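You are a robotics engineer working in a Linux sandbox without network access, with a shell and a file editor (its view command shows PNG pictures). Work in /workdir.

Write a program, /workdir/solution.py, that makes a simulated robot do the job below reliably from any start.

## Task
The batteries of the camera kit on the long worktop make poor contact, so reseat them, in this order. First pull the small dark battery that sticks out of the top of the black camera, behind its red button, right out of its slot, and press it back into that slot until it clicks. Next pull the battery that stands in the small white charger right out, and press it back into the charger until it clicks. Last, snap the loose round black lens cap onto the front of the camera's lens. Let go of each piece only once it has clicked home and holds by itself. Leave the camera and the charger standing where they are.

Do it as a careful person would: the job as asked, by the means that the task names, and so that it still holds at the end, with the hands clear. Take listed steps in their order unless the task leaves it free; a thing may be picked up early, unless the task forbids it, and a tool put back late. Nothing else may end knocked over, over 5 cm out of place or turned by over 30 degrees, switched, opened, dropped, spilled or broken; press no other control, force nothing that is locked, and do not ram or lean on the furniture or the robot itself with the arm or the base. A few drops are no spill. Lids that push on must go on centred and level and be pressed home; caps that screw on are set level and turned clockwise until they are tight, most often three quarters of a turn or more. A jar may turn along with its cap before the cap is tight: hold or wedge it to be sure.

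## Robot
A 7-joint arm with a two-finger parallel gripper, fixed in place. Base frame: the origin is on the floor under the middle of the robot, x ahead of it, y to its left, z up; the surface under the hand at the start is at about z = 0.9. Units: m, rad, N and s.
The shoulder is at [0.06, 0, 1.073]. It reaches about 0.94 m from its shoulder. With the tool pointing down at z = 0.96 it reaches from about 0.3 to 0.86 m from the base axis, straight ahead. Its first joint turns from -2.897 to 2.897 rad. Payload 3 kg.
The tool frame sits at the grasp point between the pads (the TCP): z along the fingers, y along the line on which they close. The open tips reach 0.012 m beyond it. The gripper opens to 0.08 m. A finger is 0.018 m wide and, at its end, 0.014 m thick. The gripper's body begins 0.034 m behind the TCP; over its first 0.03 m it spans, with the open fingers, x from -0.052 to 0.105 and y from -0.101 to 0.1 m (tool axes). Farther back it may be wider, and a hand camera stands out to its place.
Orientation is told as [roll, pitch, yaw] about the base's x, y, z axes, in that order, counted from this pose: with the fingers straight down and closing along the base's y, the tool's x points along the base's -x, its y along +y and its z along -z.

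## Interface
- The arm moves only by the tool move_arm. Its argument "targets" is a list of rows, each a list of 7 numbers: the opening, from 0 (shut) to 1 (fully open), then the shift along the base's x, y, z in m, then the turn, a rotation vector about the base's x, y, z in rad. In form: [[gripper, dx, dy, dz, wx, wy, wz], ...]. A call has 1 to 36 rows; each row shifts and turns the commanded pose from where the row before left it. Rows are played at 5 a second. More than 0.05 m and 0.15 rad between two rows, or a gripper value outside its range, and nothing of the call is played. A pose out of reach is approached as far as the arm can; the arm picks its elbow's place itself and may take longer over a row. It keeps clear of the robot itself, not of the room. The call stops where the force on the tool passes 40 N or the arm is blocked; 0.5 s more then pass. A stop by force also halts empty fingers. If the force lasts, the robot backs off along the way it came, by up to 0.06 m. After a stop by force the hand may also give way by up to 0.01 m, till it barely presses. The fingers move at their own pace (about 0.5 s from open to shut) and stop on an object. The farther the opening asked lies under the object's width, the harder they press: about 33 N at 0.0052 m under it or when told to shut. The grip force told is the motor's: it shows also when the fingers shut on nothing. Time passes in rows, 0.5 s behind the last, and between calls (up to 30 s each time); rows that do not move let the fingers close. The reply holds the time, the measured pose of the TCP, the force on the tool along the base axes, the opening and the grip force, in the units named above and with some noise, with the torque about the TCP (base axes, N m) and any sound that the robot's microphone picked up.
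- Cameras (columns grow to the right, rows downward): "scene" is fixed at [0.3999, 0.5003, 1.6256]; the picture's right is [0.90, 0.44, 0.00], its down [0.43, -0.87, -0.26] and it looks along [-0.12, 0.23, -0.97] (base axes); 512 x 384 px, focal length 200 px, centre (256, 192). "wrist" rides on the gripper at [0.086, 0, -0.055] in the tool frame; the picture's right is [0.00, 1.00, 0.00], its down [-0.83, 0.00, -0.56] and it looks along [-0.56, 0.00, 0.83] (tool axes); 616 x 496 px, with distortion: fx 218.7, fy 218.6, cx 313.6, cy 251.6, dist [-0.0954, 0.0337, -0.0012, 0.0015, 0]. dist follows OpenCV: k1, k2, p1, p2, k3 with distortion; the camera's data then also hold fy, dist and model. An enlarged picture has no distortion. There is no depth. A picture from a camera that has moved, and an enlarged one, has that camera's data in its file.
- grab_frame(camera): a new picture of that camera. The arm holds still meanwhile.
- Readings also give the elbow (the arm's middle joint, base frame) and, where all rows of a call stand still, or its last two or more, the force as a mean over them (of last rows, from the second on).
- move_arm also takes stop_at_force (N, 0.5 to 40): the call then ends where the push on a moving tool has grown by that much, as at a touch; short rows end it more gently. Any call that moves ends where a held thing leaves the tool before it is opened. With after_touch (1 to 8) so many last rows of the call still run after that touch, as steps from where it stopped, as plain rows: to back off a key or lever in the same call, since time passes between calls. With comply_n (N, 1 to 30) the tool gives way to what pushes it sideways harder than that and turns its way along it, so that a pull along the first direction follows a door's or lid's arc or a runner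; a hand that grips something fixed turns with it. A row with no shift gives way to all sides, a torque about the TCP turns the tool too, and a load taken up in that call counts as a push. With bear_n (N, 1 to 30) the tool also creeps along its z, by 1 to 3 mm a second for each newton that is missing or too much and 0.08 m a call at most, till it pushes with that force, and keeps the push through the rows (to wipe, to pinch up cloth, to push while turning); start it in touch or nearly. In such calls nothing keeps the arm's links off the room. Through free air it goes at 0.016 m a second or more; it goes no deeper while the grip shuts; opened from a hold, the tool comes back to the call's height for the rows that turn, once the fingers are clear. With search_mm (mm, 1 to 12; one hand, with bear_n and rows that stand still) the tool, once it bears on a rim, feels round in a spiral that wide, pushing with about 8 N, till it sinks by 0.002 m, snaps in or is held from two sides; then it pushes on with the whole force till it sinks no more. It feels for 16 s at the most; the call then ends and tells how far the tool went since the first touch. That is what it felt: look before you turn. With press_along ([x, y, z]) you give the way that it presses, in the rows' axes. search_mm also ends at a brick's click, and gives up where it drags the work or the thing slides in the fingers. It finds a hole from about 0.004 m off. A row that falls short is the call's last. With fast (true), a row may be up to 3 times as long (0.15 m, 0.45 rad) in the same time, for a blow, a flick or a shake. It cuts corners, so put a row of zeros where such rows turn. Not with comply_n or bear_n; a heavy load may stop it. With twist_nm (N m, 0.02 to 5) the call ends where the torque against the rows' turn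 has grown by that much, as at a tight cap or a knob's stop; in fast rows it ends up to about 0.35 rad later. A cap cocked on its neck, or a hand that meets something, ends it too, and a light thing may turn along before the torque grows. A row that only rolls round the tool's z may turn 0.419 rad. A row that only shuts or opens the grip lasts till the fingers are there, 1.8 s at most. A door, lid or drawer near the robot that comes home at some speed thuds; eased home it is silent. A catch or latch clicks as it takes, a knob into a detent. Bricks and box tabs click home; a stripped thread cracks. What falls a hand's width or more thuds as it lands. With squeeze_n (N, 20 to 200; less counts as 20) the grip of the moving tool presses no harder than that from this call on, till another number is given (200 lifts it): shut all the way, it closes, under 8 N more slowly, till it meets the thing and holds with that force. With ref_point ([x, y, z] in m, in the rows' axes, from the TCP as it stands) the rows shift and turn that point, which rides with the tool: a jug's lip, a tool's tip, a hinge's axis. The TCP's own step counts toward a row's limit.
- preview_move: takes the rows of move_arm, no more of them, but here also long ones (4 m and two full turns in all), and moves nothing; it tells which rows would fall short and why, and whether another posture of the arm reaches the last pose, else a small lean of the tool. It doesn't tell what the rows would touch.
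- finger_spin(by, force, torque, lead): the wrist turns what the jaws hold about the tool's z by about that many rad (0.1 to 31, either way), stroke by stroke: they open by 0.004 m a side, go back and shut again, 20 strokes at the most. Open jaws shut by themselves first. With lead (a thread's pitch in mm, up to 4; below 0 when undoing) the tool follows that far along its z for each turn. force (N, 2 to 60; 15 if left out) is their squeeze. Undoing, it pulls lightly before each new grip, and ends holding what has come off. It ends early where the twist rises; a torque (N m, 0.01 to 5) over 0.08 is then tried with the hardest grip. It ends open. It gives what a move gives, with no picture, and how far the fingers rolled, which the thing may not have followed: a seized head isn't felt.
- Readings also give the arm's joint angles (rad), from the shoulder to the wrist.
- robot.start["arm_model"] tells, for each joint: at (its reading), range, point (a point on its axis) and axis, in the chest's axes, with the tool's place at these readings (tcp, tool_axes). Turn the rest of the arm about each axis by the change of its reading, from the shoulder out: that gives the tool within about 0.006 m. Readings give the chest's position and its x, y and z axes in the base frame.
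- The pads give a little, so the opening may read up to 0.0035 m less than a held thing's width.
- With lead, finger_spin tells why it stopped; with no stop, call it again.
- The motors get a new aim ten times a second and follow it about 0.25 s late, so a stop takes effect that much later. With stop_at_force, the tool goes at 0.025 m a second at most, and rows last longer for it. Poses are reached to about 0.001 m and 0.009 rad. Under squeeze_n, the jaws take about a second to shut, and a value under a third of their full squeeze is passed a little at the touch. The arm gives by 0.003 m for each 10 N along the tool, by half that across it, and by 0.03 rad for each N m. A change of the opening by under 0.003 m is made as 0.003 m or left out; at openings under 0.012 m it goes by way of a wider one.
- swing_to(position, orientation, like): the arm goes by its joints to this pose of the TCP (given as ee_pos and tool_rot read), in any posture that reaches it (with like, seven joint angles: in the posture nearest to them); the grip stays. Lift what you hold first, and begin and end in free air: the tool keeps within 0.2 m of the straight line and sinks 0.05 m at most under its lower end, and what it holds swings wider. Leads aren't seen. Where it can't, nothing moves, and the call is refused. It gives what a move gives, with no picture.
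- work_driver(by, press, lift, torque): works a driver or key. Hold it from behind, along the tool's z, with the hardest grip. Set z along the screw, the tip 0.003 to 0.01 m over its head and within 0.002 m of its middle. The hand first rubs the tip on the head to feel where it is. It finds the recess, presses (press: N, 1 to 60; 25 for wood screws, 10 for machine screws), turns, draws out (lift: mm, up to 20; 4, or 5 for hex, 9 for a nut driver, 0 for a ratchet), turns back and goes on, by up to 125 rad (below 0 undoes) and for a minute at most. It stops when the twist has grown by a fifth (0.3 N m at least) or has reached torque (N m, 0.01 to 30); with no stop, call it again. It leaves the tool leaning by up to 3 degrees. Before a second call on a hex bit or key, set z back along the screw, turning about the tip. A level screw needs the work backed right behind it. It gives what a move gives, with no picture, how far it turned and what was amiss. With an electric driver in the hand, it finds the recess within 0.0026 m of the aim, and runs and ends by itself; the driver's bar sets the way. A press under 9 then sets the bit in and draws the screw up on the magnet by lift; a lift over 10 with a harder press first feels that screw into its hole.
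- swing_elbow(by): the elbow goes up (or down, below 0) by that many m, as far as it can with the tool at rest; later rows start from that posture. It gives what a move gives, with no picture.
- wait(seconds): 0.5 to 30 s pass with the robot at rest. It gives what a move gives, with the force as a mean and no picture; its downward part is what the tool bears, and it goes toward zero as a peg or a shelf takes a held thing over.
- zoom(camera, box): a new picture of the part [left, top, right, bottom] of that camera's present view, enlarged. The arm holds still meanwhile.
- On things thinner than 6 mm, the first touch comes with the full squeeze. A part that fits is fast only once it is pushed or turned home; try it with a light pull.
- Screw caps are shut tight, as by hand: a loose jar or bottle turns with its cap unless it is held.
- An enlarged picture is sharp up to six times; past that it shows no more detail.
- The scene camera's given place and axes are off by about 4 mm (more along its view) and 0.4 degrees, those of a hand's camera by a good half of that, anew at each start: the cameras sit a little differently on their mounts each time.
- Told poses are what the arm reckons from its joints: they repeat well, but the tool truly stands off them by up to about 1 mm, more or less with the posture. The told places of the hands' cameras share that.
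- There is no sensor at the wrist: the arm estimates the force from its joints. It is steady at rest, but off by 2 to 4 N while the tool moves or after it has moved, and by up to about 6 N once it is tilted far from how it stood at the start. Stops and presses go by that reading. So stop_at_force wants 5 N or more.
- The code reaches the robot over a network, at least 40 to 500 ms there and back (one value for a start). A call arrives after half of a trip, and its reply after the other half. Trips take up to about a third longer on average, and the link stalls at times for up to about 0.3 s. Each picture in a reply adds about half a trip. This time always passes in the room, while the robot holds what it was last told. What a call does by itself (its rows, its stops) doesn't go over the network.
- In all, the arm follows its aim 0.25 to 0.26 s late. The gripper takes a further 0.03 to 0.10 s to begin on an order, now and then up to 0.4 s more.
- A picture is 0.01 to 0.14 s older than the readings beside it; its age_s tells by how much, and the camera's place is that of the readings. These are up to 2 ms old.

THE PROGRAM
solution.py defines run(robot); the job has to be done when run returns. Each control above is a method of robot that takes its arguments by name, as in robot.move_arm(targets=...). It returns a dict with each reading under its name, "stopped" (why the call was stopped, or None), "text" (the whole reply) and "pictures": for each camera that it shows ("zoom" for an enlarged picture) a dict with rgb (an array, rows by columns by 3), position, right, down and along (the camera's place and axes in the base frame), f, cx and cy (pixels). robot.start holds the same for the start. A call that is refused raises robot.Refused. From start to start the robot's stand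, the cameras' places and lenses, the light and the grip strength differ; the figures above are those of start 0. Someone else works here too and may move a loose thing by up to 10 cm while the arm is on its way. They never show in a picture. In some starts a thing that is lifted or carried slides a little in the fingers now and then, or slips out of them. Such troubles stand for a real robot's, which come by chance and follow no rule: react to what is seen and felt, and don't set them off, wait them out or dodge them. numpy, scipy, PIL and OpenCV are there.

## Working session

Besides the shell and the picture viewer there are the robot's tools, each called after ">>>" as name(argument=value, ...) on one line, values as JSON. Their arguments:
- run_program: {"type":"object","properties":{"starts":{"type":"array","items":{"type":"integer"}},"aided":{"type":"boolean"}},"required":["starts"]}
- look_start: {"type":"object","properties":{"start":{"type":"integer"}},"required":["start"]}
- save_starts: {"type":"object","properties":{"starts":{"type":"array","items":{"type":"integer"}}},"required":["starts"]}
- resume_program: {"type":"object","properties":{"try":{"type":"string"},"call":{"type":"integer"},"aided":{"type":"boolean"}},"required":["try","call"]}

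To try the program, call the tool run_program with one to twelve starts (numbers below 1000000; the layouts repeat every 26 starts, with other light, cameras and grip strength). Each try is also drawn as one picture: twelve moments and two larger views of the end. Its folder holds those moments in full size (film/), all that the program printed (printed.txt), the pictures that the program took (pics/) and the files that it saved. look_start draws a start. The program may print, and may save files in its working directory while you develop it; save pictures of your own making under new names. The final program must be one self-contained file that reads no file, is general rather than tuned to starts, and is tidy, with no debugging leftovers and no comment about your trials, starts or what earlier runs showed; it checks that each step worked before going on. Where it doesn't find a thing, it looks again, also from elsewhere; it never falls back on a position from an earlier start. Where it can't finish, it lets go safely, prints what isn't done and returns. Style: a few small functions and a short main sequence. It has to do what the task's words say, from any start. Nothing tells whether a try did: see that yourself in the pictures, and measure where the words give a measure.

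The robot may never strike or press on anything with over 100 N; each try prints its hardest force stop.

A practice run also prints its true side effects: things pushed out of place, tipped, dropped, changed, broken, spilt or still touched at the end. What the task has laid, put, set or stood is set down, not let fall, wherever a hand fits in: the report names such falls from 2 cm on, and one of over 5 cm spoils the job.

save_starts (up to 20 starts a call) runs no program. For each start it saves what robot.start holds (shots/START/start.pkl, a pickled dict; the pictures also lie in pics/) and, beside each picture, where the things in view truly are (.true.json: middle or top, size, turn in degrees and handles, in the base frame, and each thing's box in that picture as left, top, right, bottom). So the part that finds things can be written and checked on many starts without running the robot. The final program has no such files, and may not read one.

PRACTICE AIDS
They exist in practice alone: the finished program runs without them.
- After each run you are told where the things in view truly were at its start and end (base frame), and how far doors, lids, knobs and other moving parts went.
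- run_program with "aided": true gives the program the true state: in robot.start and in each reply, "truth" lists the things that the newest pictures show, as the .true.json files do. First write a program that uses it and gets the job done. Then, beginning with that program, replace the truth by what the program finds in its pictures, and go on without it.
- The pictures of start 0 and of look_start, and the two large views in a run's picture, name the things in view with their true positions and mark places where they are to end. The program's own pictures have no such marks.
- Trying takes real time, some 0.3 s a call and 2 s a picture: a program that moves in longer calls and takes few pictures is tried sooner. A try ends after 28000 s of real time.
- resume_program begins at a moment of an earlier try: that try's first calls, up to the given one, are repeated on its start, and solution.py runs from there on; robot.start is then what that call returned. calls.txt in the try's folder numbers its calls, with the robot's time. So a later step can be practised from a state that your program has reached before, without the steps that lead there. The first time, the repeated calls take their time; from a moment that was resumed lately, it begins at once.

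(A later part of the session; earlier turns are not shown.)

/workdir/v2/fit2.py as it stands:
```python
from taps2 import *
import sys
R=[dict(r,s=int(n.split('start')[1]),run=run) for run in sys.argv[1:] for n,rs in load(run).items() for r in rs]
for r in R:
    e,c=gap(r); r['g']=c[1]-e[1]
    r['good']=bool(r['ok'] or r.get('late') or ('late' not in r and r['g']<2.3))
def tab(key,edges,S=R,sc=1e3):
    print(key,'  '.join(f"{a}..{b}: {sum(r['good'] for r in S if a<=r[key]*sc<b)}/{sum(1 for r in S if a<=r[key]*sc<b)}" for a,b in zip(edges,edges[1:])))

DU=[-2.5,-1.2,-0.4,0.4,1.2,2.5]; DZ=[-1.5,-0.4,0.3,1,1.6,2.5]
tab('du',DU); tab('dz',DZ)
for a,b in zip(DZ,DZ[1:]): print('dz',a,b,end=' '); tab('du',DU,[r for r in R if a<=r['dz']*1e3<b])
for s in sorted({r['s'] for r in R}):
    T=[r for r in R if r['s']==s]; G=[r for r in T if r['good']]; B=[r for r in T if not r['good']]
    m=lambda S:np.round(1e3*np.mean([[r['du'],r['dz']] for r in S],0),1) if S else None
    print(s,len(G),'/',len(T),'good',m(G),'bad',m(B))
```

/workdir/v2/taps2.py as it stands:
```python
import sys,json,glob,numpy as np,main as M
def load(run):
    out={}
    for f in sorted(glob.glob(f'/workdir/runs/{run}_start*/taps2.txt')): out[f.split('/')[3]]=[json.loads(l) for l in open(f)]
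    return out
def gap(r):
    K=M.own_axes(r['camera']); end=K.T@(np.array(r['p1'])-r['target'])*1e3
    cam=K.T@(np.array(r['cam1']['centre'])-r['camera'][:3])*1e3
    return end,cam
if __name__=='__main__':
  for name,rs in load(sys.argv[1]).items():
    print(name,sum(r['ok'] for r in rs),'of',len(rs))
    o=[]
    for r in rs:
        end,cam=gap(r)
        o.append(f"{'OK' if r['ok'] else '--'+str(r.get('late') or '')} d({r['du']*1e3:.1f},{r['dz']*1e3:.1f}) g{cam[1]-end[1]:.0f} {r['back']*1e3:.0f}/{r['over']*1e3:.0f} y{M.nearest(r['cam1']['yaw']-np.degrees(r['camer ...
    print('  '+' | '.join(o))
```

>>> run_program(starts=[0,1,4,6,7,9], aided=true)

```text
start 0: the program ran to its end; ended at 264 s after 226 calls; force stops 0; side effects: none; picture: runs/070_start0/film.png
truly, at the start (base frame, m): camera middle [0.36, 0.626, 0.948], turned 0.0 degrees; battery charger middle [0.15, 0.676, 0.921], turned 0.0 degrees; lens focus ring middle [0.362, 0.582, 0.937], turned to 0.0 degrees (shut 0.0, open 90.0); shutter button middle [0.308, 0.599, 0.973], slid to -0.0 (shut 0.0, open 0.002); camera power button middle [0.308, 0.622, 0.973], slid to -0.0 (shut 0.0, open 0.002); camera battery middle [0.311, 0.649, 0.962], turned 0.0 degrees; mode dial middle [0.404, 0.637, 0.978], turned to 0.0 degrees (shut 0.0, open 200.0); spare battery middle [0.15, 0.682, 0.947], turned 0.0 degrees
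truly, at the end (base frame, m): camera middle [0.362, 0.587, 0.948], turned -2.0 degrees; battery charger middle [0.15, 0.676, 0.921], turned 0.0 degrees; lens focus ring middle [0.363, 0.543, 0.937], turned to 7.8 degrees (shut 0.0, open 90.0); lens cap middle [0.366, 0.565, 0.998], turned 73.0 degrees; mode dial middle [0.406, 0.597, 0.978], turned to 0.0 degrees (shut 0.0, open 200.0); shutter button middle [0.309, 0.562, 0.973], slid to -0.0 (shut 0.0, open 0.002); camera power button middle [0.31, 0.585, 0.973], slid to -0.0 (shut 0.0, open 0.002); camera battery middle [0.314, 0.612, 0.962], turned -2.0 degrees; teaspoon middle [0.63, 0.56, 0.907], turned 10.0 degrees; spare battery middle [0.15, 0.682, 0.947], turned 0.0 degrees
truly, parts that move: lens focus ring turns from 0 (shut) to 90 (open) degrees: 0 at the start, 0 to 7.8 on the way, 7.8 at the end; shutter button slides from 0 (shut) to 2 (open) mm: -0 at the start, -0 to -0 on the way, -0 at the end; camera power button slides from 0 (shut) to 2 (open) mm: -0 at the start, -0 to -0 on the way, -0 at the end; mode dial turns from 0 (shut) to 200 (open) degrees: 0 at the start, 0 to 0 on the way, 0 at the end; top drawer slides from 0 (shut) to 475 (open) mm: 0 at the start, 0 to 0 on the way, 0 at the end; kettle lid turns from 0 (shut) to 82 (open) degrees: -0 at the start, -0 to -0 on the way, -0 at the end; kettle switch turns from 0 (shut) to 14 (open) degrees: 0 at the start, 0 to 0 on the way, 0 at the end
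failed the lens cap was not found

start 1: the program ran to its end; ended at 397 s after 283 calls; force stops 0; side effects: none; picture: runs/070_start1/film.png
truly, at the start (base frame, m): camera middle [0.676, -0.36, 0.948], turned -90.0 degrees; battery charger middle [0.726, -0.15, 0.921], turned -90.0 degrees; lens focus ring middle [0.632, -0.362, 0.937], turned to 0.0 degrees (shut 0.0, open 90.0); lens cap middle [0.5, -0.55, 0.905], turned -90.0 degrees; mode dial middle [0.687, -0.404, 0.978], turned to 0.0 degrees (shut 0.0, open 200.0); camera battery middle [0.699, -0.311, 0.962], turned -90.0 degrees
truly, at the end (base frame, m): camera middle [0.716, -0.357, 0.948], turned -88.0 degrees; battery charger middle [0.726, -0.15, 0.921], turned -90.0 degrees; lens focus ring middle [0.672, -0.361, 0.937], turned to 9.9 degrees (shut 0.0, open 90.0); lens cap middle [0.594, -0.364, 0.905], turned 141.0 degrees; shutter button middle [0.687, -0.306, 0.973], slid to -0.0 (shut 0.0, open 0.002); top drawer middle [0.528, -0.418, 0.769], slid to 0.0 (shut 0.0, open 0.475); mode dial middle [0.729, -0.401, 0.978], turned to 0.0 degrees (shut 0.0, open 200.0); camera battery middle [0.737, -0.307, 0.962], turned -88.0 degrees; spare battery middle [0.732, -0.15, 0.947], turned -90.0 degrees; teaspoon middle [0.61, -0.63, 0.907], turned -80.0 degrees; second drawer middle [0.528, -0.418, 0.628], slid to 0.0 (shut 0.0, open 0.475); battery charger cord middle [0.9, -0.169, 0.935]
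truly, parts that move: lens focus ring turns from 0 (shut) to 90 (open) degrees: 0 at the start, 0 to 9.9 on the way, 9.9 at the end; mode dial turns from 0 (shut) to 200 (open) degrees: 0 at the start, 0 to 0 on the way, 0 at the end; shutter button slides from 0 (shut) to 2 (open) mm: -0 at the start, -0 to -0 on the way, -0 at the end; top drawer slides from 0 (shut) to 475 (open) mm: 0 at the start, 0 to 0 on the way, 0 at the end; camera power button slides from 0 (shut) to 2 (open) mm: -0 at the start, -0 to -0 on the way, -0 at the end; kettle lid turns from 0 (shut) to 82 (open) degrees: -0 at the start, -0 to -0 on the way, -0 at the end; second drawer slides from 0 (shut) to 475 (open) mm: 0 at the start, 0 to 0 on the way, 0 at the end; kettle switch turns from 0 (shut) to 14 (open) degrees: 0 at the start, 0 to 0 on the way, 0 at the end
stuck

start 4: the program ran to its end; ended at 458 s after 414 calls; force stops 0; side effects: camera/cap is still touched; picture: runs/070_start4/film.png
truly, at the start (base frame, m): camera middle [0.36, 0.626, 0.948], turned 0.0 degrees; battery charger middle [0.15, 0.676, 0.921], turned 0.0 degrees; lens focus ring middle [0.362, 0.582, 0.937], turned to 0.0 degrees (shut 0.0, open 90.0); tea towel middle [-0.152, 0.69, 0.903], its own corners [[-0.266, 0.523, 0.901], [-0.261, 0.525, 0.903], [-0.262, 0.532, 0.904], [-0.262, 0.536, 0.906]], 27% lying open; kitchen roll middle [-0.098, 0.893, 1.181], turned 0.0 degrees; spare battery middle [0.15, 0.682, 0.947], turned 0.0 degrees; side plate middle [-0.39, 0.65, 0.91], turned 0.0 degrees; jar of kidney beans middle [-0.072, 0.899, 1.342], turned -7.0 degrees
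truly, at the end (base frame, m): camera middle [0.356, 0.622, 0.948], turned -1.0 degrees; battery charger middle [0.15, 0.676, 0.921], turned 0.0 degrees; lens focus ring middle [0.358, 0.578, 0.937], turned to 23.2 degrees (shut 0.0, open 90.0); lens cap middle [0.359, 0.503, 0.929], turned -178.0 degrees; shutter button middle [0.304, 0.595, 0.973], slid to -0.0 (shut 0.0, open 0.002); mode dial middle [0.4, 0.632, 0.978], turned to 0.0 degrees (shut 0.0, open 200.0); camera battery middle [0.308, 0.646, 0.962], turned -1.0 degrees; spare battery middle [0.15, 0.682, 0.947], turned 0.0 degrees; teaspoon middle [0.63, 0.56, 0.907], turned 10.0 degrees; battery charger cord middle [0.169, 0.85, 0.935]
truly, parts that move: lens focus ring turns from 0 (shut) to 90 (open) degrees: 0 at the start, 0 to 23.2 on the way, 23.2 at the end; shutter button slides from 0 (shut) to 2 (open) mm: -0 at the start, -0 to -0 on the way, -0 at the end; mode dial turns from 0 (shut) to 200 (open) degrees: 0 at the start, 0 to 0 on the way, 0 at the end; camera power button slides from 0 (shut) to 2 (open) mm: -0 at the start, -0 to -0 on the way, -0 at the end; kettle lid turns from 0 (shut) to 82 (open) degrees: -0 at the start, -0 to -0 on the way, -0 at the end; kettle switch turns from 0 (shut) to 14 (open) degrees: 0 at the start, 0 to 0 on the way, 0 at the end

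start 6: the program ran to its end; ended at 183 s after 145 calls; force stops 0; side effects: camera was pushed out of place; picture: runs/070_start6/film.png
truly, at the start (base frame, m): camera middle [0.31, 0.726, 0.948], turned 0.0 degrees; battery charger middle [0.1, 0.776, 0.921], turned 0.0 degrees; lens focus ring middle [0.312, 0.682, 0.937], turned to 0.0 degrees (shut 0.0, open 90.0)
truly, at the end (base frame, m): camera middle [0.308, 0.673, 0.948], turned -1.0 degrees; battery charger middle [0.1, 0.776, 0.921], turned 0.0 degrees; lens focus ring middle [0.31, 0.629, 0.937], turned to 13.2 degrees (shut 0.0, open 90.0); mode dial middle [0.352, 0.683, 0.978], turned to 0.0 degrees (shut 0.0, open 200.0); shutter button middle [0.256, 0.646, 0.973], slid to -0.0 (shut 0.0, open 0.002); camera power button middle [0.256, 0.669, 0.973], slid to -0.0 (shut 0.0, open 0.002); camera battery middle [0.259, 0.697, 0.962], turned -1.0 degrees; teaspoon middle [0.58, 0.66, 0.907], turned 10.0 degrees; lens cap middle [0.279, 0.8, 0.904], turned 77.0 degrees; top drawer middle [0.368, 0.578, 0.769], slid to 0.0 (shut 0.0, open 0.475); spare battery middle [0.1, 0.782, 0.947], turned 0.0 degrees
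truly, parts that move: lens focus ring turns from 0 (shut) to 90 (open) degrees: 0 at the start, 0 to 13.2 on the way, 13.2 at the end; shutter button slides from 0 (shut) to 2 (open) mm: -0 at the start, -0 to -0 on the way, -0 at the end; mode dial turns from 0 (shut) to 200 (open) degrees: 0 at the start, 0 to 0 on the way, 0 at the end; top drawer slides from 0 (shut) to 475 (open) mm: 0 at the start, 0 to 0 on the way, 0 at the end; camera power button slides from 0 (shut) to 2 (open) mm: -0 at the start, -0 to -0 on the way, -0 at the end; kettle lid turns from 0 (shut) to 82 (open) degrees: -0 at the start, -0 to -0 on the way, -0 at the end; second drawer slides from 0 (shut) to 475 (open) mm: 0 at the start, 0 to 0 on the way, 0 at the end; kettle switch turns from 0 (shut) to 14 (open) degrees: 0 at the start, 0 to 0 on the way, 0 at the end
failed the lens cap was not found

start 7: the program ran to its end; ended at 504 s after 381 calls; force stops 0; side effects: camera/cap is still touched; picture: runs/070_start7/film.png
truly, at the start (base frame, m): camera middle [0.31, 0.676, 0.948], turned 0.0 degrees; battery charger middle [0.1, 0.726, 0.921], turned 0.0 degrees; lens focus ring middle [0.312, 0.632, 0.937], turned to 0.0 degrees (shut 0.0, open 90.0); spare battery middle [0.1, 0.732, 0.947], turned 0.0 degrees; shutter button middle [0.258, 0.649, 0.973], slid to -0.0 (shut 0.0, open 0.002); camera battery middle [0.261, 0.699, 0.962], turned 0.0 degrees; tea towel middle [-0.202, 0.74, 0.903], its own corners [[-0.316, 0.573, 0.901], [-0.311, 0.575, 0.903], [-0.312, 0.582, 0.904], [-0.312, 0.586, 0.906]], 27% lying open
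truly, at the end (base frame, m): camera middle [0.3, 0.708, 0.948], turned 7.0 degrees; battery charger middle [0.1, 0.726, 0.921], turned 0.0 degrees; lens cap middle [0.31, 0.611, 0.938], turned -178.0 degrees; shutter button middle [0.252, 0.674, 0.973], slid to -0.0 (shut 0.0, open 0.002); camera battery middle [0.248, 0.725, 0.962], turned 7.0 degrees; top drawer middle [0.368, 0.528, 0.769], slid to 0.0 (shut 0.0, open 0.475); spare battery middle [0.1, 0.732, 0.947], turned 0.0 degrees; teaspoon middle [0.58, 0.61, 0.907], turned 10.0 degrees; second drawer middle [0.368, 0.528, 0.628], slid to 0.0 (shut 0.0, open 0.475); battery charger cord middle [0.119, 0.9, 0.935]; kettle base cord middle [0.582, 0.948, 0.93]
truly, parts that move: lens focus ring turns from 0 (shut) to 90 (open) degrees: 0 at the start, 0 to 35.9 on the way, 34.7 at the end; shutter button slides from 0 (shut) to 2 (open) mm: -0 at the start, -0 to -0 on the way, -0 at the end; mode dial turns from 0 (shut) to 200 (open) degrees: 0 at the start, 0 to 0 on the way, 0 at the end; top drawer slides from 0 (shut) to 475 (open) mm: 0 at the start, 0 to 0 on the way, 0 at the end; camera power button slides from 0 (shut) to 2 (open) mm: -0 at the start, -0 to -0 on the way, -0 at the end; kettle lid turns from 0 (shut) to 82 (open) degrees: -0 at the start, -0 to -0 on the way, -0 at the end; second drawer slides from 0 (shut) to 475 (open) mm: 0 at the start, 0 to 0 on the way, 0 at the end; kettle switch turns from 0 (shut) to 14 (open) degrees: 0 at the start, 0 to 0 on the way, 0 at the end

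start 9: the program ran to its end; ended at 379 s after 330 calls; force stops 0; side effects: camera tipped; camera was pushed out of place; camera/cap is still touched; picture: runs/070_start9/film.png
truly, at the start (base frame, m): camera middle [0.676, -0.36, 0.948], turned -90.0 degrees; battery charger middle [0.726, -0.15, 0.921], turned -90.0 degrees; lens focus ring middle [0.632, -0.362, 0.937], turned to 0.0 degrees (shut 0.0, open 90.0)
truly, at the end (base frame, m): camera middle [0.655, -0.357, 0.94], turned -87.0 degrees; battery charger middle [0.726, -0.15, 0.921], turned -90.0 degrees; lens focus ring middle [0.641, -0.361, 0.983], turned to 34.9 degrees (shut 0.0, open 90.0); lens cap middle [0.591, -0.361, 1.075], turned 103.0 degrees; spare battery middle [0.732, -0.15, 0.947], turned -90.0 degrees; top drawer middle [0.528, -0.418, 0.769], slid to 0.0 (shut 0.0, open 0.475); teaspoon middle [0.61, -0.63, 0.907], turned -80.0 degrees; battery charger cord middle [0.9, -0.169, 0.935]
truly, parts that move: lens focus ring turns from 0 (shut) to 90 (open) degrees: 0 at the start, 0 to 36.4 on the way, 34.9 at the end; shutter button slides from 0 (shut) to 2 (open) mm: -0 at the start, -0 to -0 on the way, -0 at the end; mode dial turns from 0 (shut) to 200 (open) degrees: 0 at the start, 0 to 0 on the way, 0 at the end; top drawer slides from 0 (shut) to 475 (open) mm: 0 at the start, 0 to 0 on the way, 0 at the end; camera power button slides from 0 (shut) to 2 (open) mm: -0 at the start, -0 to -0 on the way, -0 at the end; kettle lid turns from 0 (shut) to 82 (open) degrees: -0 at the start, -0 to -0 on the way, -0 at the end; second drawer slides from 0 (shut) to 475 (open) mm: 0 at the start, 0 to 0 on the way, 0 at the end; third drawer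 slides from 0 (shut) to 475 (open) mm: 0 at the start, 0 to 0 on the way, 0 at the end
lost
```

```bash
cd /workdir/v2; python fit2.py 069 070
```

```text
du -2.5..-1.2: 9/23  -1.2..-0.4: 16/21  -0.4..0.4: 14/24  0.4..1.2: 12/20  1.2..2.5: 24/30
dz -1.5..-0.4: 10/27  -0.4..0.3: 17/24  0.3..1: 15/25  1..1.6: 16/19  1.6..2.5: 17/23
dz -1.5 -0.4 du -2.5..-1.2: 1/8  -1.2..-0.4: 3/6  -0.4..0.4: 3/6  0.4..1.2: 2/5  1.2..2.5: 1/2
dz -0.4 0.3 du -2.5..-1.2: 3/5  -1.2..-0.4: 4/4  -0.4..0.4: 3/6  0.4..1.2: 2/3  1.2..2.5: 5/6
dz 0.3 1 du -2.5..-1.2: 2/2  -1.2..-0.4: 3/5  -0.4..0.4: 4/8  0.4..1.2: 3/5  1.2..2.5: 3/5
dz 1 1.6 du -2.5..-1.2: 2/4  -1.2..-0.4: 4/4  -0.4..0.4: 2/2  0.4..1.2: 3/3  1.2..2.5: 5/6
dz 1.6 2.5 du -2.5..-1.2: 1/4  -1.2..-0.4: 2/2  -0.4..0.4: 2/2  0.4..1.2: 2/4  1.2..2.5: 10/11
0 10 / 13 good [0.1 1.1] bad [-0.6  0.3]
1 11 / 15 good [0.3 0.8] bad [-1.  0.]
2 1 / 2 good [-0.2  0. ] bad [-0.2 -0.7]
3 4 / 5 good [0.7 0.5] bad [1.4 0.1]
4 14 / 24 good [0.2 0.4] bad [-0.2 -0. ]
6 6 / 10 good [0.3 1.1] bad [-0.6  0.6]
7 13 / 22 good [0.8 1. ] bad [-0.4  0.2]
8 7 / 9 good [-0.7  0.2] bad [ 1.4 -0.8]
9 9 / 18 good [0.6 1.3] bad [-0.1  0.8]
```

```bash
cd /workdir/v2; for s in 9 1 0 6; do echo == $s; grep -v "examine.*False" ../runs/070_start$s/log.txt | tail -7 | cut -c1-250; done; python taps2.py 070 | sed 's# 60/20##g'
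```

```text
== 9
333s #50 capgrip [500.2, -550.0, 900.0] True 130.0 0.0574
340s #51 lens 3 -0.6 err[ 0.1 -0.2]/0.0
344s #52 inhand [0.9, 0.2, 0.0]
353s #53 [run2:snap] [run2:pop] lens 3 -0.7 err[ 0.3 -0.6]/-0.5
357s #54 inhand [0.7, 0.2, 0.5]
365s #55 lens 3 -0.8 err[ 0.5 -0.2]/-0.4
369s #56 inhand [0.3, 0.0, -0.3]
== 1
333s #48 lens 3 -0.6 err[ 0.8 -0.9]/-0.1
340s #50 examine lens cap [500.9, -547.6, 909.0] True
346s #50 capgrip [499.2, -549.5, 900.0] True 130.0 0.0575
354s #51 lens 3 -0.6 err[ 0.7 -1.2]/-0.0
358s #52 inhand [0.4, 0.4, 1.1]
365s #53 [run2:snap] [run2:pop] lens 3 -0.4 err[-0. -1.]/0.2
369s #54 inhand [0.2, 0.3, 1.4]
== 0
220s #36 inhand [3.1, -0.7, -1.2]
228s #37 [run2:snap] [run2:pop] lens 3 -0.3 err[ 0.7 -0.3]/0.0
232s #38 inhand [2.8, -0.5, -1.2]
240s #39 lens 3 -0.5 err[ 0.1 -0.2]/0.3
244s #40 inhand [2.8, -0.2, -1.2]
252s #41 [run2:snap] [run2:pop] [aim_at_lens:stopped in row 6: the held thing left the tool; the commanded pose is ] lens 2 0.0 err[ 0.5 -1. ]/0.8
253s #42 lens 2 0.0 err[ 0.5 -0.8]/0.8
== 6
116s #20 inhand [-0.0, -0.4, -1.7]
125s #21 [run2:snap] [run2:pop] lens 3 -0.1 err[-0.3  0.4]/0.2
129s #22 inhand [-0.2, -0.4, -1.2]
138s #23 [run2:snap] [run2:pop] lens 3 -0.1 err[-0.2 -0.1]/0.3
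143s #24 inhand [0.2, -0.5, -1.1]
152s #25 [run2:snap] [run2:pop] [aim_at_lens:stopped in row 6: the held thing left the tool; the commanded pose is ] lens 3 0.1 err[-0.5  0.2]/0.4
154s #26 lens 3 0.1 err[-0.5  0.2]/0.5
070_start0 9 of 11
  OK d(0.4,1.0) g1 y1 | OK d(1.8,2.0) g2 y-0 | OK d(-1.2,0.7) g2 y-1 | OK d(-1.5,1.9) g2 y0 | OK d(-0.7,-0.1) g1 y1 | OK d(-0.7,1.1) g2 y1 | OK d(1.7,2.1) g3 y2 | -- d(-0.6,0.5) g3 y1 | OK d(1.0,1.7) g2 y1 | -- d(-0.2,-0.1) g8 y5 | OK d(0.0,1.4) g1 y-0
070_start1 6 of 10
  OK d(-0.4,0.9) g2 y-0 | OK d(-0.4,-0.7) g3 y-1 | OK d(1.8,2.2) g3 y1 | OK d(-0.7,1.8) g3 y-0 | -- d(-1.3,2.0) g12 y4 | -- d(-1.2,-0.4) g4 y3 | -- d(-0.1,-0.4) g14 y5 | --up d(0.8,2.0) g2 y0 | OK d(1.9,2.2) g3 y0 | OK d(0.7,-0.6) g3 y-0
070_start4 11 of 20
  -- d(-2.0,1.6) g4 y10 | --up d(-0.5,0.7) g0 y1 | -- d(-2.0,-0.5) g9 y12 | OK d(-0.8,0.4) g1 y1 | OK d(2.0,1.7) g2 y0 | OK d(1.8,0.2) g2 y0 | -- d(1.7,1.3) g8 y6 | OK d(-0.1,0.8) g3 y0 | OK d(-1.4,-0.5) g1 y0 | OK d(0.5,-0.2) g1 y-0 | OK d(-1.6,1.4) g0 y-0 | -- d(1.2,0.2) g3 y2 | OK d(-0.2,0.6) g2 y1 | OK d(0.8,-0.5) g1 y0 | --up d(1.9,-0.4) g1 y1 | OK d(1.1,-0.2) g2 y0 | -- d(1.9,1.0) g3 y2 | -- d(-1.9,-0.5) g9 y15 | -- d(-1.6,-0.5) g5 y8 | OK d(-1.1,1.4) g0 y-0
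070_start6 6 of 8
  OK d(1.4,1.3) g-0 y-0 | -- d(-1.9,2.2) g2 y4 | -- d(1.1,0.7) g2 y3 | OK d(-1.7,0.2) g-1 y-0 | OK d(1.2,1.2) g0 y-0 | OK d(1.2,2.1) g-0 y0 | OK d(0.3,-0.1) g0 y-0 | OK d(-0.8,1.7) g1 y-0
070_start7 12 of 20
  OK d(1.8,1.9) g1 y0 | -- d(0.1,-0.4) g7 y5 | OK d(1.7,0.0) g1 y1 | OK d(1.7,2.1) g1 y0 | OK d(0.7,0.5) g1 y0 | OK d(0.9,0.9) g1 y0 | OK d(1.3,0.2) g0 y0 | OK d(1.9,-0.1) g-0 y0 | OK d(0.7,1.0) g0 y1 | -- d(-0.1,-0.7) g10 y7 | OK d(0.9,1.5) g1 y0 | -- d(1.1,2.1) g7 y6 | -- d(0.0,0.4) g6 y7 | -- d(-0.4,0.4) g1 y3 | OK d(-0.7,1.5) g1 y-0 | -- d(-1.9,-0.5) g4 y6 | OK d(-1.7,1.4) g2 y1 | OK d(1.3,0.4) g1 y2 | -- d(-0.2,0.8) g1 y7 | --up d(0.4,1.4) g0 y2
070_start9 7 of 18
  -- d(0.5,2.2) g6 y3 | OK d(1.4,2.1) g1 y1 | OK d(0.3,1.9) g2 y-0 | OK d(1.2,1.5) g2 y-0 | -- d(-0.6,-0.8) g4 y5 | OK d(-1.1,0.1) g1 y0 | -- d(0.7,0.4) g3 y5 | OK d(1.4,2.1) g3 y0 | OK d(1.3,1.2) g1 y0 | -- d(-1.8,-0.6) g3 y4 | OK d(1.4,1.1) g1 y0 | -- d(-1.6,1.3) g13 y11 | -- d(0.2,-0.3) g3 y1 | -- d(1.6,2.1) g4 y2 | -- d(2.0,0.6) g2 y2 | --up d(-0.2,2.2) g1 y1 | -- d(-1.9,2.1) g4 y5 | --up d(0.1,-0.6) g1 y0
```

```bash
cd /workdir/v2; ls; wc -l main.py; sed -n 1,420p main.py
```

```text
E.pkl
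build.py
c1.py
c2.py
c3.py
c4.py
c5.py
c6.py
d.py
fit1.py
fit2.py
g1.py
g2.py
g3.py
g4.py
g5.py
g6.py
g7.py
main.py
main_052.py
main_062.py
main_065.py
mk.py
see.py
summ.py
t1.py
t2.py
t2x.py
t5.py
t6.py
t7.py
t8.py
t9.py
taps.py
taps2.py
815 main.py
"""Reseat the two batteries of the camera kit, then snap the cap onto the lens."""
import pickle  #D
from collections import namedtuple
from contextlib import suppress

import cv2
import numpy as np
from scipy.optimize import least_squares
from scipy.spatial.transform import Rotation as Rot

UP = np.array([0.0, 0.0, 1.0])
DOWN = np.diag([-1.0, 1.0, -1.0])
TABLE = 0.9
TIPS = 0.012

# A pose is (x, y, z, yaw) of a thing's foot. The thing's own x runs across it, its y from front to back.
BUTTON = np.array([-0.0520, -0.0040, 0.0753])
DIAL_MARK = np.array([0.0442, 0.0181, 0.0862])
FLASH = np.array([0.0022, -0.0231, 0.0881])
CAP_SEAT = np.array([0.0007, -0.0695, 0.0392])
HUMP = np.array([0.002, -0.016, 0.090])
FOOTPRINT = [(-0.072, -0.04, 0), (-0.072, 0.034, 0), (0.072, 0.034, 0), (0.072, -0.012, 0),
             (0.034, -0.066, 0), (-0.03, -0.066, 0)]
CHARGER_TEXT = np.array([0.0, -0.0221, 0.025])

CAP_RADIUS = 0.0293
CAP_FACE = 0.009
PAD_CORNER = np.array([-0.009, 0.0, TIPS])
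PICK_LEAN = np.radians(48)
FIT_LEAN = PICK_LEAN - np.pi / 2
HUMP_LEAN = -0.4
FOLLOW_THROUGH = 0.02
HELD_FACE = PAD_CORNER + CAP_FACE * np.array([np.sin(PICK_LEAN), 0, -np.cos(PICK_LEAN)])
BATTERY_HALF = 0.0075
ARROW_HEIGHT = 0.0113

# Position, orientation and joint angles that lead the arm upright past the robot's mast and down before it.
PAST_MAST = [([-0.18, 0.10, 1.86], [1.5, -0.69, 0.85], [2.0, -0.3, 0.4, 0.6, 0, 1.3, 1]),
             ([0.25, 0.13, 1.87], [0, -1.54, 0.6], [0.6, -0.3, 0, 0.6, 0, 1.3, 0]),
             ([0.42, 0.25, 1.26], [0, 0, 0.6], [0.6, -0.4, 0, 2.0, 0, 1.5, 0])]

# Prints: size, the widest stroke, the widest gap between letters, and 1 if light or -1 if dark.
Print = namedtuple('Print', 'length width stroke gap shade')
CAP_WORD = Print(0.0326, 0.006, 0.003, 0.002, 1)
CHARGER_WORD = Print(0.0386, 0.0035, 0.002, 0.004, -1)
FLASH_WINDOW = Print(0.0185, 0.006, 0.008, 0.0005, 1)
ARROW = Print(0.0061, 0.006, 0.006, 0.0005, 1)


class Failed(Exception):
    """A step cannot be finished."""


class OutOfReach(Failed):
    """The arm cannot get to a pose."""


# ---------------------------------------------------------------- geometry

def turn(vector):
    return Rot.from_rotvec(vector).as_matrix()


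def hand(yaw, lean):
    """Tool axes with the wrist camera facing the yaw; a lean below 0 swings the fingers that way."""
    return turn(UP * yaw) @ turn([0, lean, 0]) @ DOWN


def heading(vector):
    return np.arctan2(vector[1], vector[0])


def nearest(angle, to, period=2 * np.pi):
    return angle - period * np.round((angle - to) / period)


def own_axes(pose):
    return turn(UP * pose[3])


def facing(pose):
    """Yaw of a hand that looks at the thing's front."""
    return pose[3] + np.pi / 2


def place(pose, local):
    """Base coordinates of a point on a thing that stands at the pose."""
    return pose[:3] + own_axes(pose) @ local


def level(vector):
    return vector * [1, 1, 0]


# ---------------------------------------------------------------- pictures

def axes(pic):
    return np.stack([pic['right'], pic['down'], pic['along']], 1)


def matrix(pic, fy):
    return np.array([[pic['f'], 0, pic['cx']], [0, fy, pic['cy']], [0, 0, 1]])


def corrected(pic, error):
    """The picture with its camera shifted and turned by the mounting error."""
    right, down, along = (axes(pic) @ turn(error[3:])).T
    return dict(pic, position=pic['position'] + axes(pic) @ error[:3], right=right, down=down, along=along)


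def project(pic, points):
    d = (points - pic['position']) @ axes(pic)
    return d[..., :2] / np.maximum(d[..., 2:], 1e-6) * pic['f'] + [pic['cx'], pic['cy']]


def onto(pic, pixels, z):
    """Where the rays through the pixels meet the level z."""
    xy = (np.asarray(pixels, float) - [pic['cx'], pic['cy']]) / pic['f']
    rays = xy @ axes(pic)[:, :2].T + pic['along']
    return pic['position'] + rays * (z - pic['position'][2]) / np.minimum(rays[..., 2:], -1e-3)


def flattened(pic, centre, frame, half, step):
    """Log brightness on a square of the frame's x-y plane, and the point that each cell shows."""
    x, y = np.meshgrid(*[np.arange(-half, half + step / 2, step)] * 2)
    grid = centre + np.dstack([x, y]) @ frame[:, :2].T
    grey = cv2.GaussianBlur(pic['rgb'].mean(2).astype('f4'), (0, 0), 0.8)
    pixels = project(pic, grid).astype('f4')
    return cv2.remap(np.log(grey + 10), pixels, None, cv2.INTER_LINEAR, borderMode=cv2.BORDER_REPLICATE), grid


def outlines(mask):
    return cv2.findContours(mask.astype('u1'), cv2.RETR_EXTERNAL, cv2.CHAIN_APPROX_NONE)[0]


def middle(outline):
    moments = cv2.moments(outline)
    return np.array([moments['m10'], moments['m01']]) / moments['m00']


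def patches(pic, mask, z):
    """Place and shape of each patch of a mask, laid on the level z."""
    found = []
    for outline in (o for o in outlines(mask) if cv2.contourArea(o) > 1):
        mm = (1000 * onto(pic, outline[:, 0], z)[:, :2]).astype('f4')
        centre, sides, _ = cv2.minAreaRect(mm)
        found.append(dict(centre=np.append(np.divide(centre, 1000), z), pixel=middle(outline),
                          width=min(sides) / 1000, length=max(sides) / 1000,
                          fill=cv2.contourArea(mm) / max(np.prod(sides), 1e-6)))
    return found


def find_print(pic, sign, centre, frame, reach):
    """Middle and long side of a print on the frame's x-y plane near the centre, or None."""
    step = 0.0002
    face, grid = flattened(pic, centre, frame, reach + sign.length / 2, step)
    ink = cv2.morphologyEx(sign.shade * face, cv2.MORPH_TOPHAT, np.ones((int(sign.stroke / step) | 1,) * 2))
    gap = cv2.getStructuringElement(cv2.MORPH_ELLIPSE, (int(sign.gap / step) | 1,) * 2)
    for contrast in (0.3, 0.15, 0.5, 0.8):
        for outline in outlines(cv2.morphologyEx((ink > contrast).astype('u1'), cv2.MORPH_CLOSE, gap)):
            corners = cv2.boxPoints(cv2.minAreaRect(outline))
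            short, long = sorted(np.diff(corners[:3], axis=0) * step, key=np.linalg.norm)
            if (abs(np.linalg.norm(long) - sign.length) < max(0.08 * sign.length, 0.0012)
                    and abs(np.linalg.norm(short) - sign.width) < 0.0012):
                point = grid[0, 0] + frame[:, :2] @ middle(cv2.convexHull(outline)) * step
                if np.linalg.norm(point - centre) < reach:
                    return point, frame[:, :2] @ long
    return None


# ---------------------------------------------------------------- the things in the pictures

def red_patches(pic):
    r, g, b = cv2.GaussianBlur(pic['rgb'].astype('f4'), (0, 0), 0.8).transpose(2, 0, 1)
    return patches(pic, np.minimum(r - g, r - 2 * g + b) / (r + 25) > 0.15, TABLE + BUTTON[2])


def button_spots(pic):
    found = [p for p in red_patches(pic) if 0.004 < p['width'] and p['length'] < 0.03]
    return [p['centre'] for p in sorted(found, key=lambda p: abs(p['width'] - 0.013))]


def charger_spots(pic):
    """Middles of white patches of the charger's size."""
    white = cv2.GaussianBlur(pic['rgb'].min(2), (0, 0), 0.8)
    mask = (white > 1.5 * cv2.medianBlur(white, 151) + 8).astype('u1')
    found = patches(pic, cv2.morphologyEx(mask, cv2.MORPH_OPEN, np.ones((2, 2))), TABLE + 0.018)
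    return [p['centre'] for p in found if 0.06 < p['width'] and p['length'] < 0.11 and p['fill'] > 0.5]


def cap_spots(pic, step=0.002):
    """Middles of round edges of the cap's size and height, the clearest first."""
    plan, grid = flattened(pic, onto(pic, [pic['cx'], pic['cy']], TABLE + CAP_FACE), np.eye(3), 200 * step, step)
    dy, dx = np.gradient(cv2.GaussianBlur(plan, (0, 0), 1))
    score, radius = 0, CAP_RADIUS / step
    for angle in np.linspace(0, 2 * np.pi, 48, endpoint=False):
        c, s = float(np.cos(angle)), float(np.sin(angle))
        edge = np.clip((abs(c * dx + s * dy) - 2 * abs(c * dy - s * dx)) / 0.01, 0, 1)
        score = score + cv2.getRectSubPix(edge, plan.shape, (200 + radius * c, 200 + radius * s)) / 48
    peaks = np.argwhere((score == cv2.dilate(score, np.ones((25, 25)))) & (score > 0.76))
    return [grid[i, j] for i, j in sorted(peaks, key=lambda ij: -score[tuple(ij)])]


def see_camera(pic):
    """The camera's pose and (landmark, pixel) pairs from its red button and dial mark, or None."""
    reds, span = red_patches(pic), DIAL_MARK - BUTTON
    for button in (p['pixel'] for p in reds if 0.008 < p['width'] and p['length'] < 0.022):
        for mark in (p['pixel'] for p in reds if p['width'] < 0.005 and 0.003 < p['length'] < 0.014):
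            start = onto(pic, button, TABLE + BUTTON[2])
            seen = onto(pic, mark, TABLE + DIAL_MARK[2]) - start
            if abs(np.linalg.norm(seen) - np.linalg.norm(span)) < 0.012:
                yaw = heading(seen) - heading(span)
                return np.append(start - turn(UP * yaw) @ BUTTON, yaw), [(BUTTON, button), (DIAL_MARK, mark)]
    return None


def follow_camera(pic, pose):
    """The pose shifted to where the picture shows the camera's button, or None."""
    expected = place(pose, BUTTON)
    for button in (p['pixel'] for p in red_patches(pic) if 0.008 < p['width'] and p['length'] < 0.022):
        moved = onto(pic, button, expected[2]) - expected
        if np.linalg.norm(moved) < 0.015:
            return pose + np.append(moved, 0)
    return None


def follow_charger(pic, pose, reach=0.015):
    """The charger's pose from the word on its top, near the given pose, or None."""
    word = find_print(pic, CHARGER_WORD, place(pose, CHARGER_TEXT), own_axes(pose), reach)
    if word is None:
        return None
    yaw = nearest(heading(word[1]), pose[3], np.pi)
    return np.append(word[0] - turn(UP * yaw) @ CHARGER_TEXT, yaw)


# A slot: the middle of its rim on the host, its depth, the opening that clears its battery, the host's finder.
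Slot = namedtuple('Slot', 'rim depth clear follow')
CAMERA_SLOT = Slot(np.array([-0.0487, 0.023, 0.072]), 0.030, 0.41, follow_camera)
CHARGER_SLOT = Slot(np.array([0.0, 0.006, 0.043]), 0.016, 0.55, follow_charger)


# ---------------------------------------------------------------- the arm

class Arm:
    """Keeps the commanded pose, the wrist camera's mounting error and the last click heard."""

    def __init__(self, robot):
        self.robot, self.state = robot, robot.start
        self.grip, self.latched, self.mount_error = 1.0, True, np.zeros(6)
        self.aim_p, self.aim_R = self.p, self.R
        self.log, self.truth, self.n = [], {}, 0  #D
        self.lens = robot.grab_frame(camera='wrist')['pictures']['wrist']
        self.lens_place = self.R.T @ (self.lens['position'] - self.p)
        self.lens_axes = self.R.T @ axes(self.lens)

    @property
    def p(self):
        return np.array(self.state['ee_pos'])

    @property
    def R(self):
        return Rot.from_euler('xyz', self.state['tool_rot']).as_matrix() @ DOWN

    @property
    def opening(self):
        return self.state['opening']

    @property
    def load(self):
        return self.state['force'][2]

    def angles(self):
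        """Commanded yaw and lean of the hand."""
        return heading(self.aim_R[:, 1]) - np.pi / 2, np.arctan2(self.aim_R[2, 0], -self.aim_R[2, 2])

    def play(self, rows, **options):
        """Play rows of move_arm; False if they were cut short."""
        for first in range(0, len(rows), 36):
            self.state = self.robot.move_arm(targets=rows[first:first + 36], **options)
            for line in self.state['text'].splitlines():
                for word in line.replace(',', ' ').split() if line.startswith('heard') else ():
                    self.latched = {'snap': True, 'pop': False}.get(word, self.latched)
                if line.startswith('heard') or 'reach' in line: self.log.append(f'[{caller()}:{line[:50].replace("heard: ", "")}]')  #D
            if self.state['stopped'] and 'changed by as much' not in self.state['stopped']: self.log.append(f'[{caller()}:{self.state["stopped"][:70]}]')  #D
            if self.state['stopped'] or 'out of reach' in self.state['text']:
                self.aim_p, self.aim_R = self.p, self.R
                return False
        return True

    def move(self, p, yaw=None, lean=None, step=0.04, rows=None, grip=None, **options):
        """Go straight to a pose, turning the way round that the wrist allows; False if cut short."""
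        (yaw0, lean0), free = self.angles(), np.radians(47)
        start = np.array([nearest(yaw0, heading(self.aim_p) + free), lean0])
        end = np.array([nearest(yaw0 if yaw is None else yaw, heading(p) + free), lean0 if lean is None else lean])
        rows = rows or 1 + int(max(np.linalg.norm(p - self.aim_p) / step, np.linalg.norm(end - start) / 0.11))
        way = [self.aim_R] + [hand(*angles) for angles in np.linspace(start, end, rows + 1)[1:]]
        turns = [Rot.from_matrix(after @ before.T).as_rotvec() for before, after in zip(way, way[1:])]
        shift, self.aim_p, self.aim_R = (p - self.aim_p) / rows, p, way[-1]
        self.grip = self.grip if grip is None else grip
        return self.play([np.r_[self.grip, shift, w].tolist() for w in turns], **options)

    def shift(self, by, **options):
        return self.move(self.aim_p + by, **options)

    def go(self, p, *angles, **options):
        """A move through free air, which nothing should stop."""
        for _ in range(3):
            if self.move(p, *angles, **options):
                return
            if self.state['stopped'] and 'left the tool' not in self.state['stopped']:
                raise Failed('the way is blocked')
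        raise OutOfReach('a pose is out of reach')

    def set_grip(self, grip):
        self.shift(0, rows=3, grip=grip)

    def touch(self, depth):
        """Sink until something is felt; False if nothing was."""
        return not self.shift(-depth * UP, step=0.002, stop_at_force=6)

    def view(self):
        pic = self.robot.grab_frame(camera='wrist')['pictures']['wrist']
        rgb = cv2.undistort(pic['rgb'], matrix(pic, pic['fy']), np.array(pic['dist']), None, matrix(pic, pic['f']))
        self.keep(dict(pic, rgb=rgb))  #D
        return corrected(dict(pic, rgb=rgb), self.mount_error)

    def zoom(self, point, radius):
        """An enlarged picture of what lies within the radius of a point."""
        lens, ray = self.lens, (self.R.T @ (point - self.p) - self.lens_place) @ self.lens_axes
        pixel = cv2.projectPoints(ray, np.zeros(3), np.zeros(3), matrix(lens, lens['fy']), np.array(lens['dist']))[0]
        size = np.array(lens['rgb'].shape[1::-1])
        half = size * np.clip(radius * lens['f'] / abs(ray[2]) / size[0], 1 / 12, 1 / 2)
        centre = np.clip(pixel.ravel(), half, size - half)
        box = np.r_[centre - half, centre + half].astype(int).tolist()
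        reply = self.robot.zoom(camera='wrist', box=box)
        self.truth.update({t['name']: t for t in reply.get('truth') or []}); self.keep(reply['pictures']['zoom'])  #D
        return corrected(reply['pictures']['zoom'], self.mount_error)
#D{
    def keep(self, pic):
        self.n += 1
        pickle.dump(dict(corrected(pic, self.mount_error), p=self.p, R=self.R, opening=self.opening, truth=dict(self.truth), error=self.mount_error), open(f'{self.n:03d}_{caller()}.pkl', 'wb'))

    def say(self, *a):
        a = [np.round(x * 1000, 1).tolist() if isinstance(x, (np.ndarray, np.floating)) else x for x in a]
        print(f"{self.state['clock']:.0f}s #{self.n}", *self.log, *a, file=open('log.txt', 'a')); self.log = []

    def off(self, name, pose):
        t = self.truth.get(name)
        return '' if t is None or pose is None else f"err{np.round(1000 * own_axes(pose).T @ (pose[:3] - t['centre']), 1)[:2]}/{np.degrees(nearest(pose[3] - np.radians(t['yaw']), 0)):.1f}"


def caller():
    import sys
    f = sys._getframe(1)
    while 'self' in f.f_locals or f.f_code.co_name.startswith('<'): f = f.f_back
    return f.f_code.co_name
#D}


# ---------------------------------------------------------------- finding the things

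def clear_mast(arm):
    """Bring the arm to the front if it stands behind the robot's mast."""
    forward = turn(UP * -0.7 * np.sign(arm.p[1])) @ arm.p - arm.p
    if "robot's body" in arm.robot.preview_move(targets=[[1, *forward.tolist(), 0, 0, 0]])['text']:
        for position, orientation, joints in PAST_MAST:
            with suppress(arm.robot.Refused):
                arm.state = arm.robot.swing_to(position=position, orientation=orientation, like=joints)
            arm.say('swing', arm.state['joint angles'])  #D
        arm.aim_p, arm.aim_R = arm.p, arm.R


def look_for(arm, name, stations, spots, examine):
    """From one station after another, examine the likely spots until the thing is found."""
    for station in stations:
        with suppress(OutOfReach):
            arm.go(*station)
            for spot in [s for s in spots(arm.view()) if 0.3 < np.hypot(*s[:2]) < 0.92][:3]:
                found = examine(spot)
                arm.say('examine', name, spot, found is not None)  #D
                if found is not None:
                    return found
    raise Failed(f'the {name} was not found')


def stations_around(arm):
    """Places to look out over the room from, the nearest first."""
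    bearings = sorted(np.linspace(-1.5, 1.5, 7), key=lambda a: abs(a - heading(arm.p)))
    return [(turn(UP * a) @ [radius, 0, height], a, -0.3)
            for count in (3, 7) for radius, height in ((0.46, 1.25), (0.52, 1.2)) for a in bearings[:count]]


def stations_by(camera):
    offsets = [(0.08, -0.1, 0.25), (-0.15, -0.14, 0.25), (0.2, -0.22, 0.25), (0, -0.22, 0.25), (0.08, -0.1, 0.25)]
    return [(place(camera, offset), facing(camera), 0) for offset in offsets]


def survey_camera(arm, guess):
    """The camera's pose from three sides, which also tell the wrist camera's mounting error; or None."""
    sights = []
    for roll in (-0.96, 0.96, 0):
        arm.go(place(guess, 0.153 * UP), facing(guess) + roll, 0)
        pic = arm.zoom(place(guess, BUTTON[2] * UP), 0.075)
        seen = see_camera(pic)
        if seen is None:
            return None
        sights += [(pic, *pair) for pair in seen[1]]

    def misses(x):
        pose = np.insert(x[:3], 2, TABLE)
        pixels = [project(corrected(pic, x[3:]), place(pose, local)) - pixel for pic, local, pixel in sights]
        return np.r_[np.ravel(pixels) / 0.5, x[3:6] / 0.002, x[6:] / 0.003]

    fit = least_squares(misses, np.r_[np.delete(seen[0], 2), np.zeros(6)], x_scale=0.001)
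    arm.say('survey', round(float(np.abs(fit.fun).max()), 1), fit.x[3:], arm.off('camera', np.insert(fit.x[:3], 2, TABLE)))  #D
    if np.abs(fit.fun).max() > 6:
        return None
    arm.mount_error = arm.mount_error + fit.x[3:]
    return np.insert(fit.x[:3], 2, TABLE)
```

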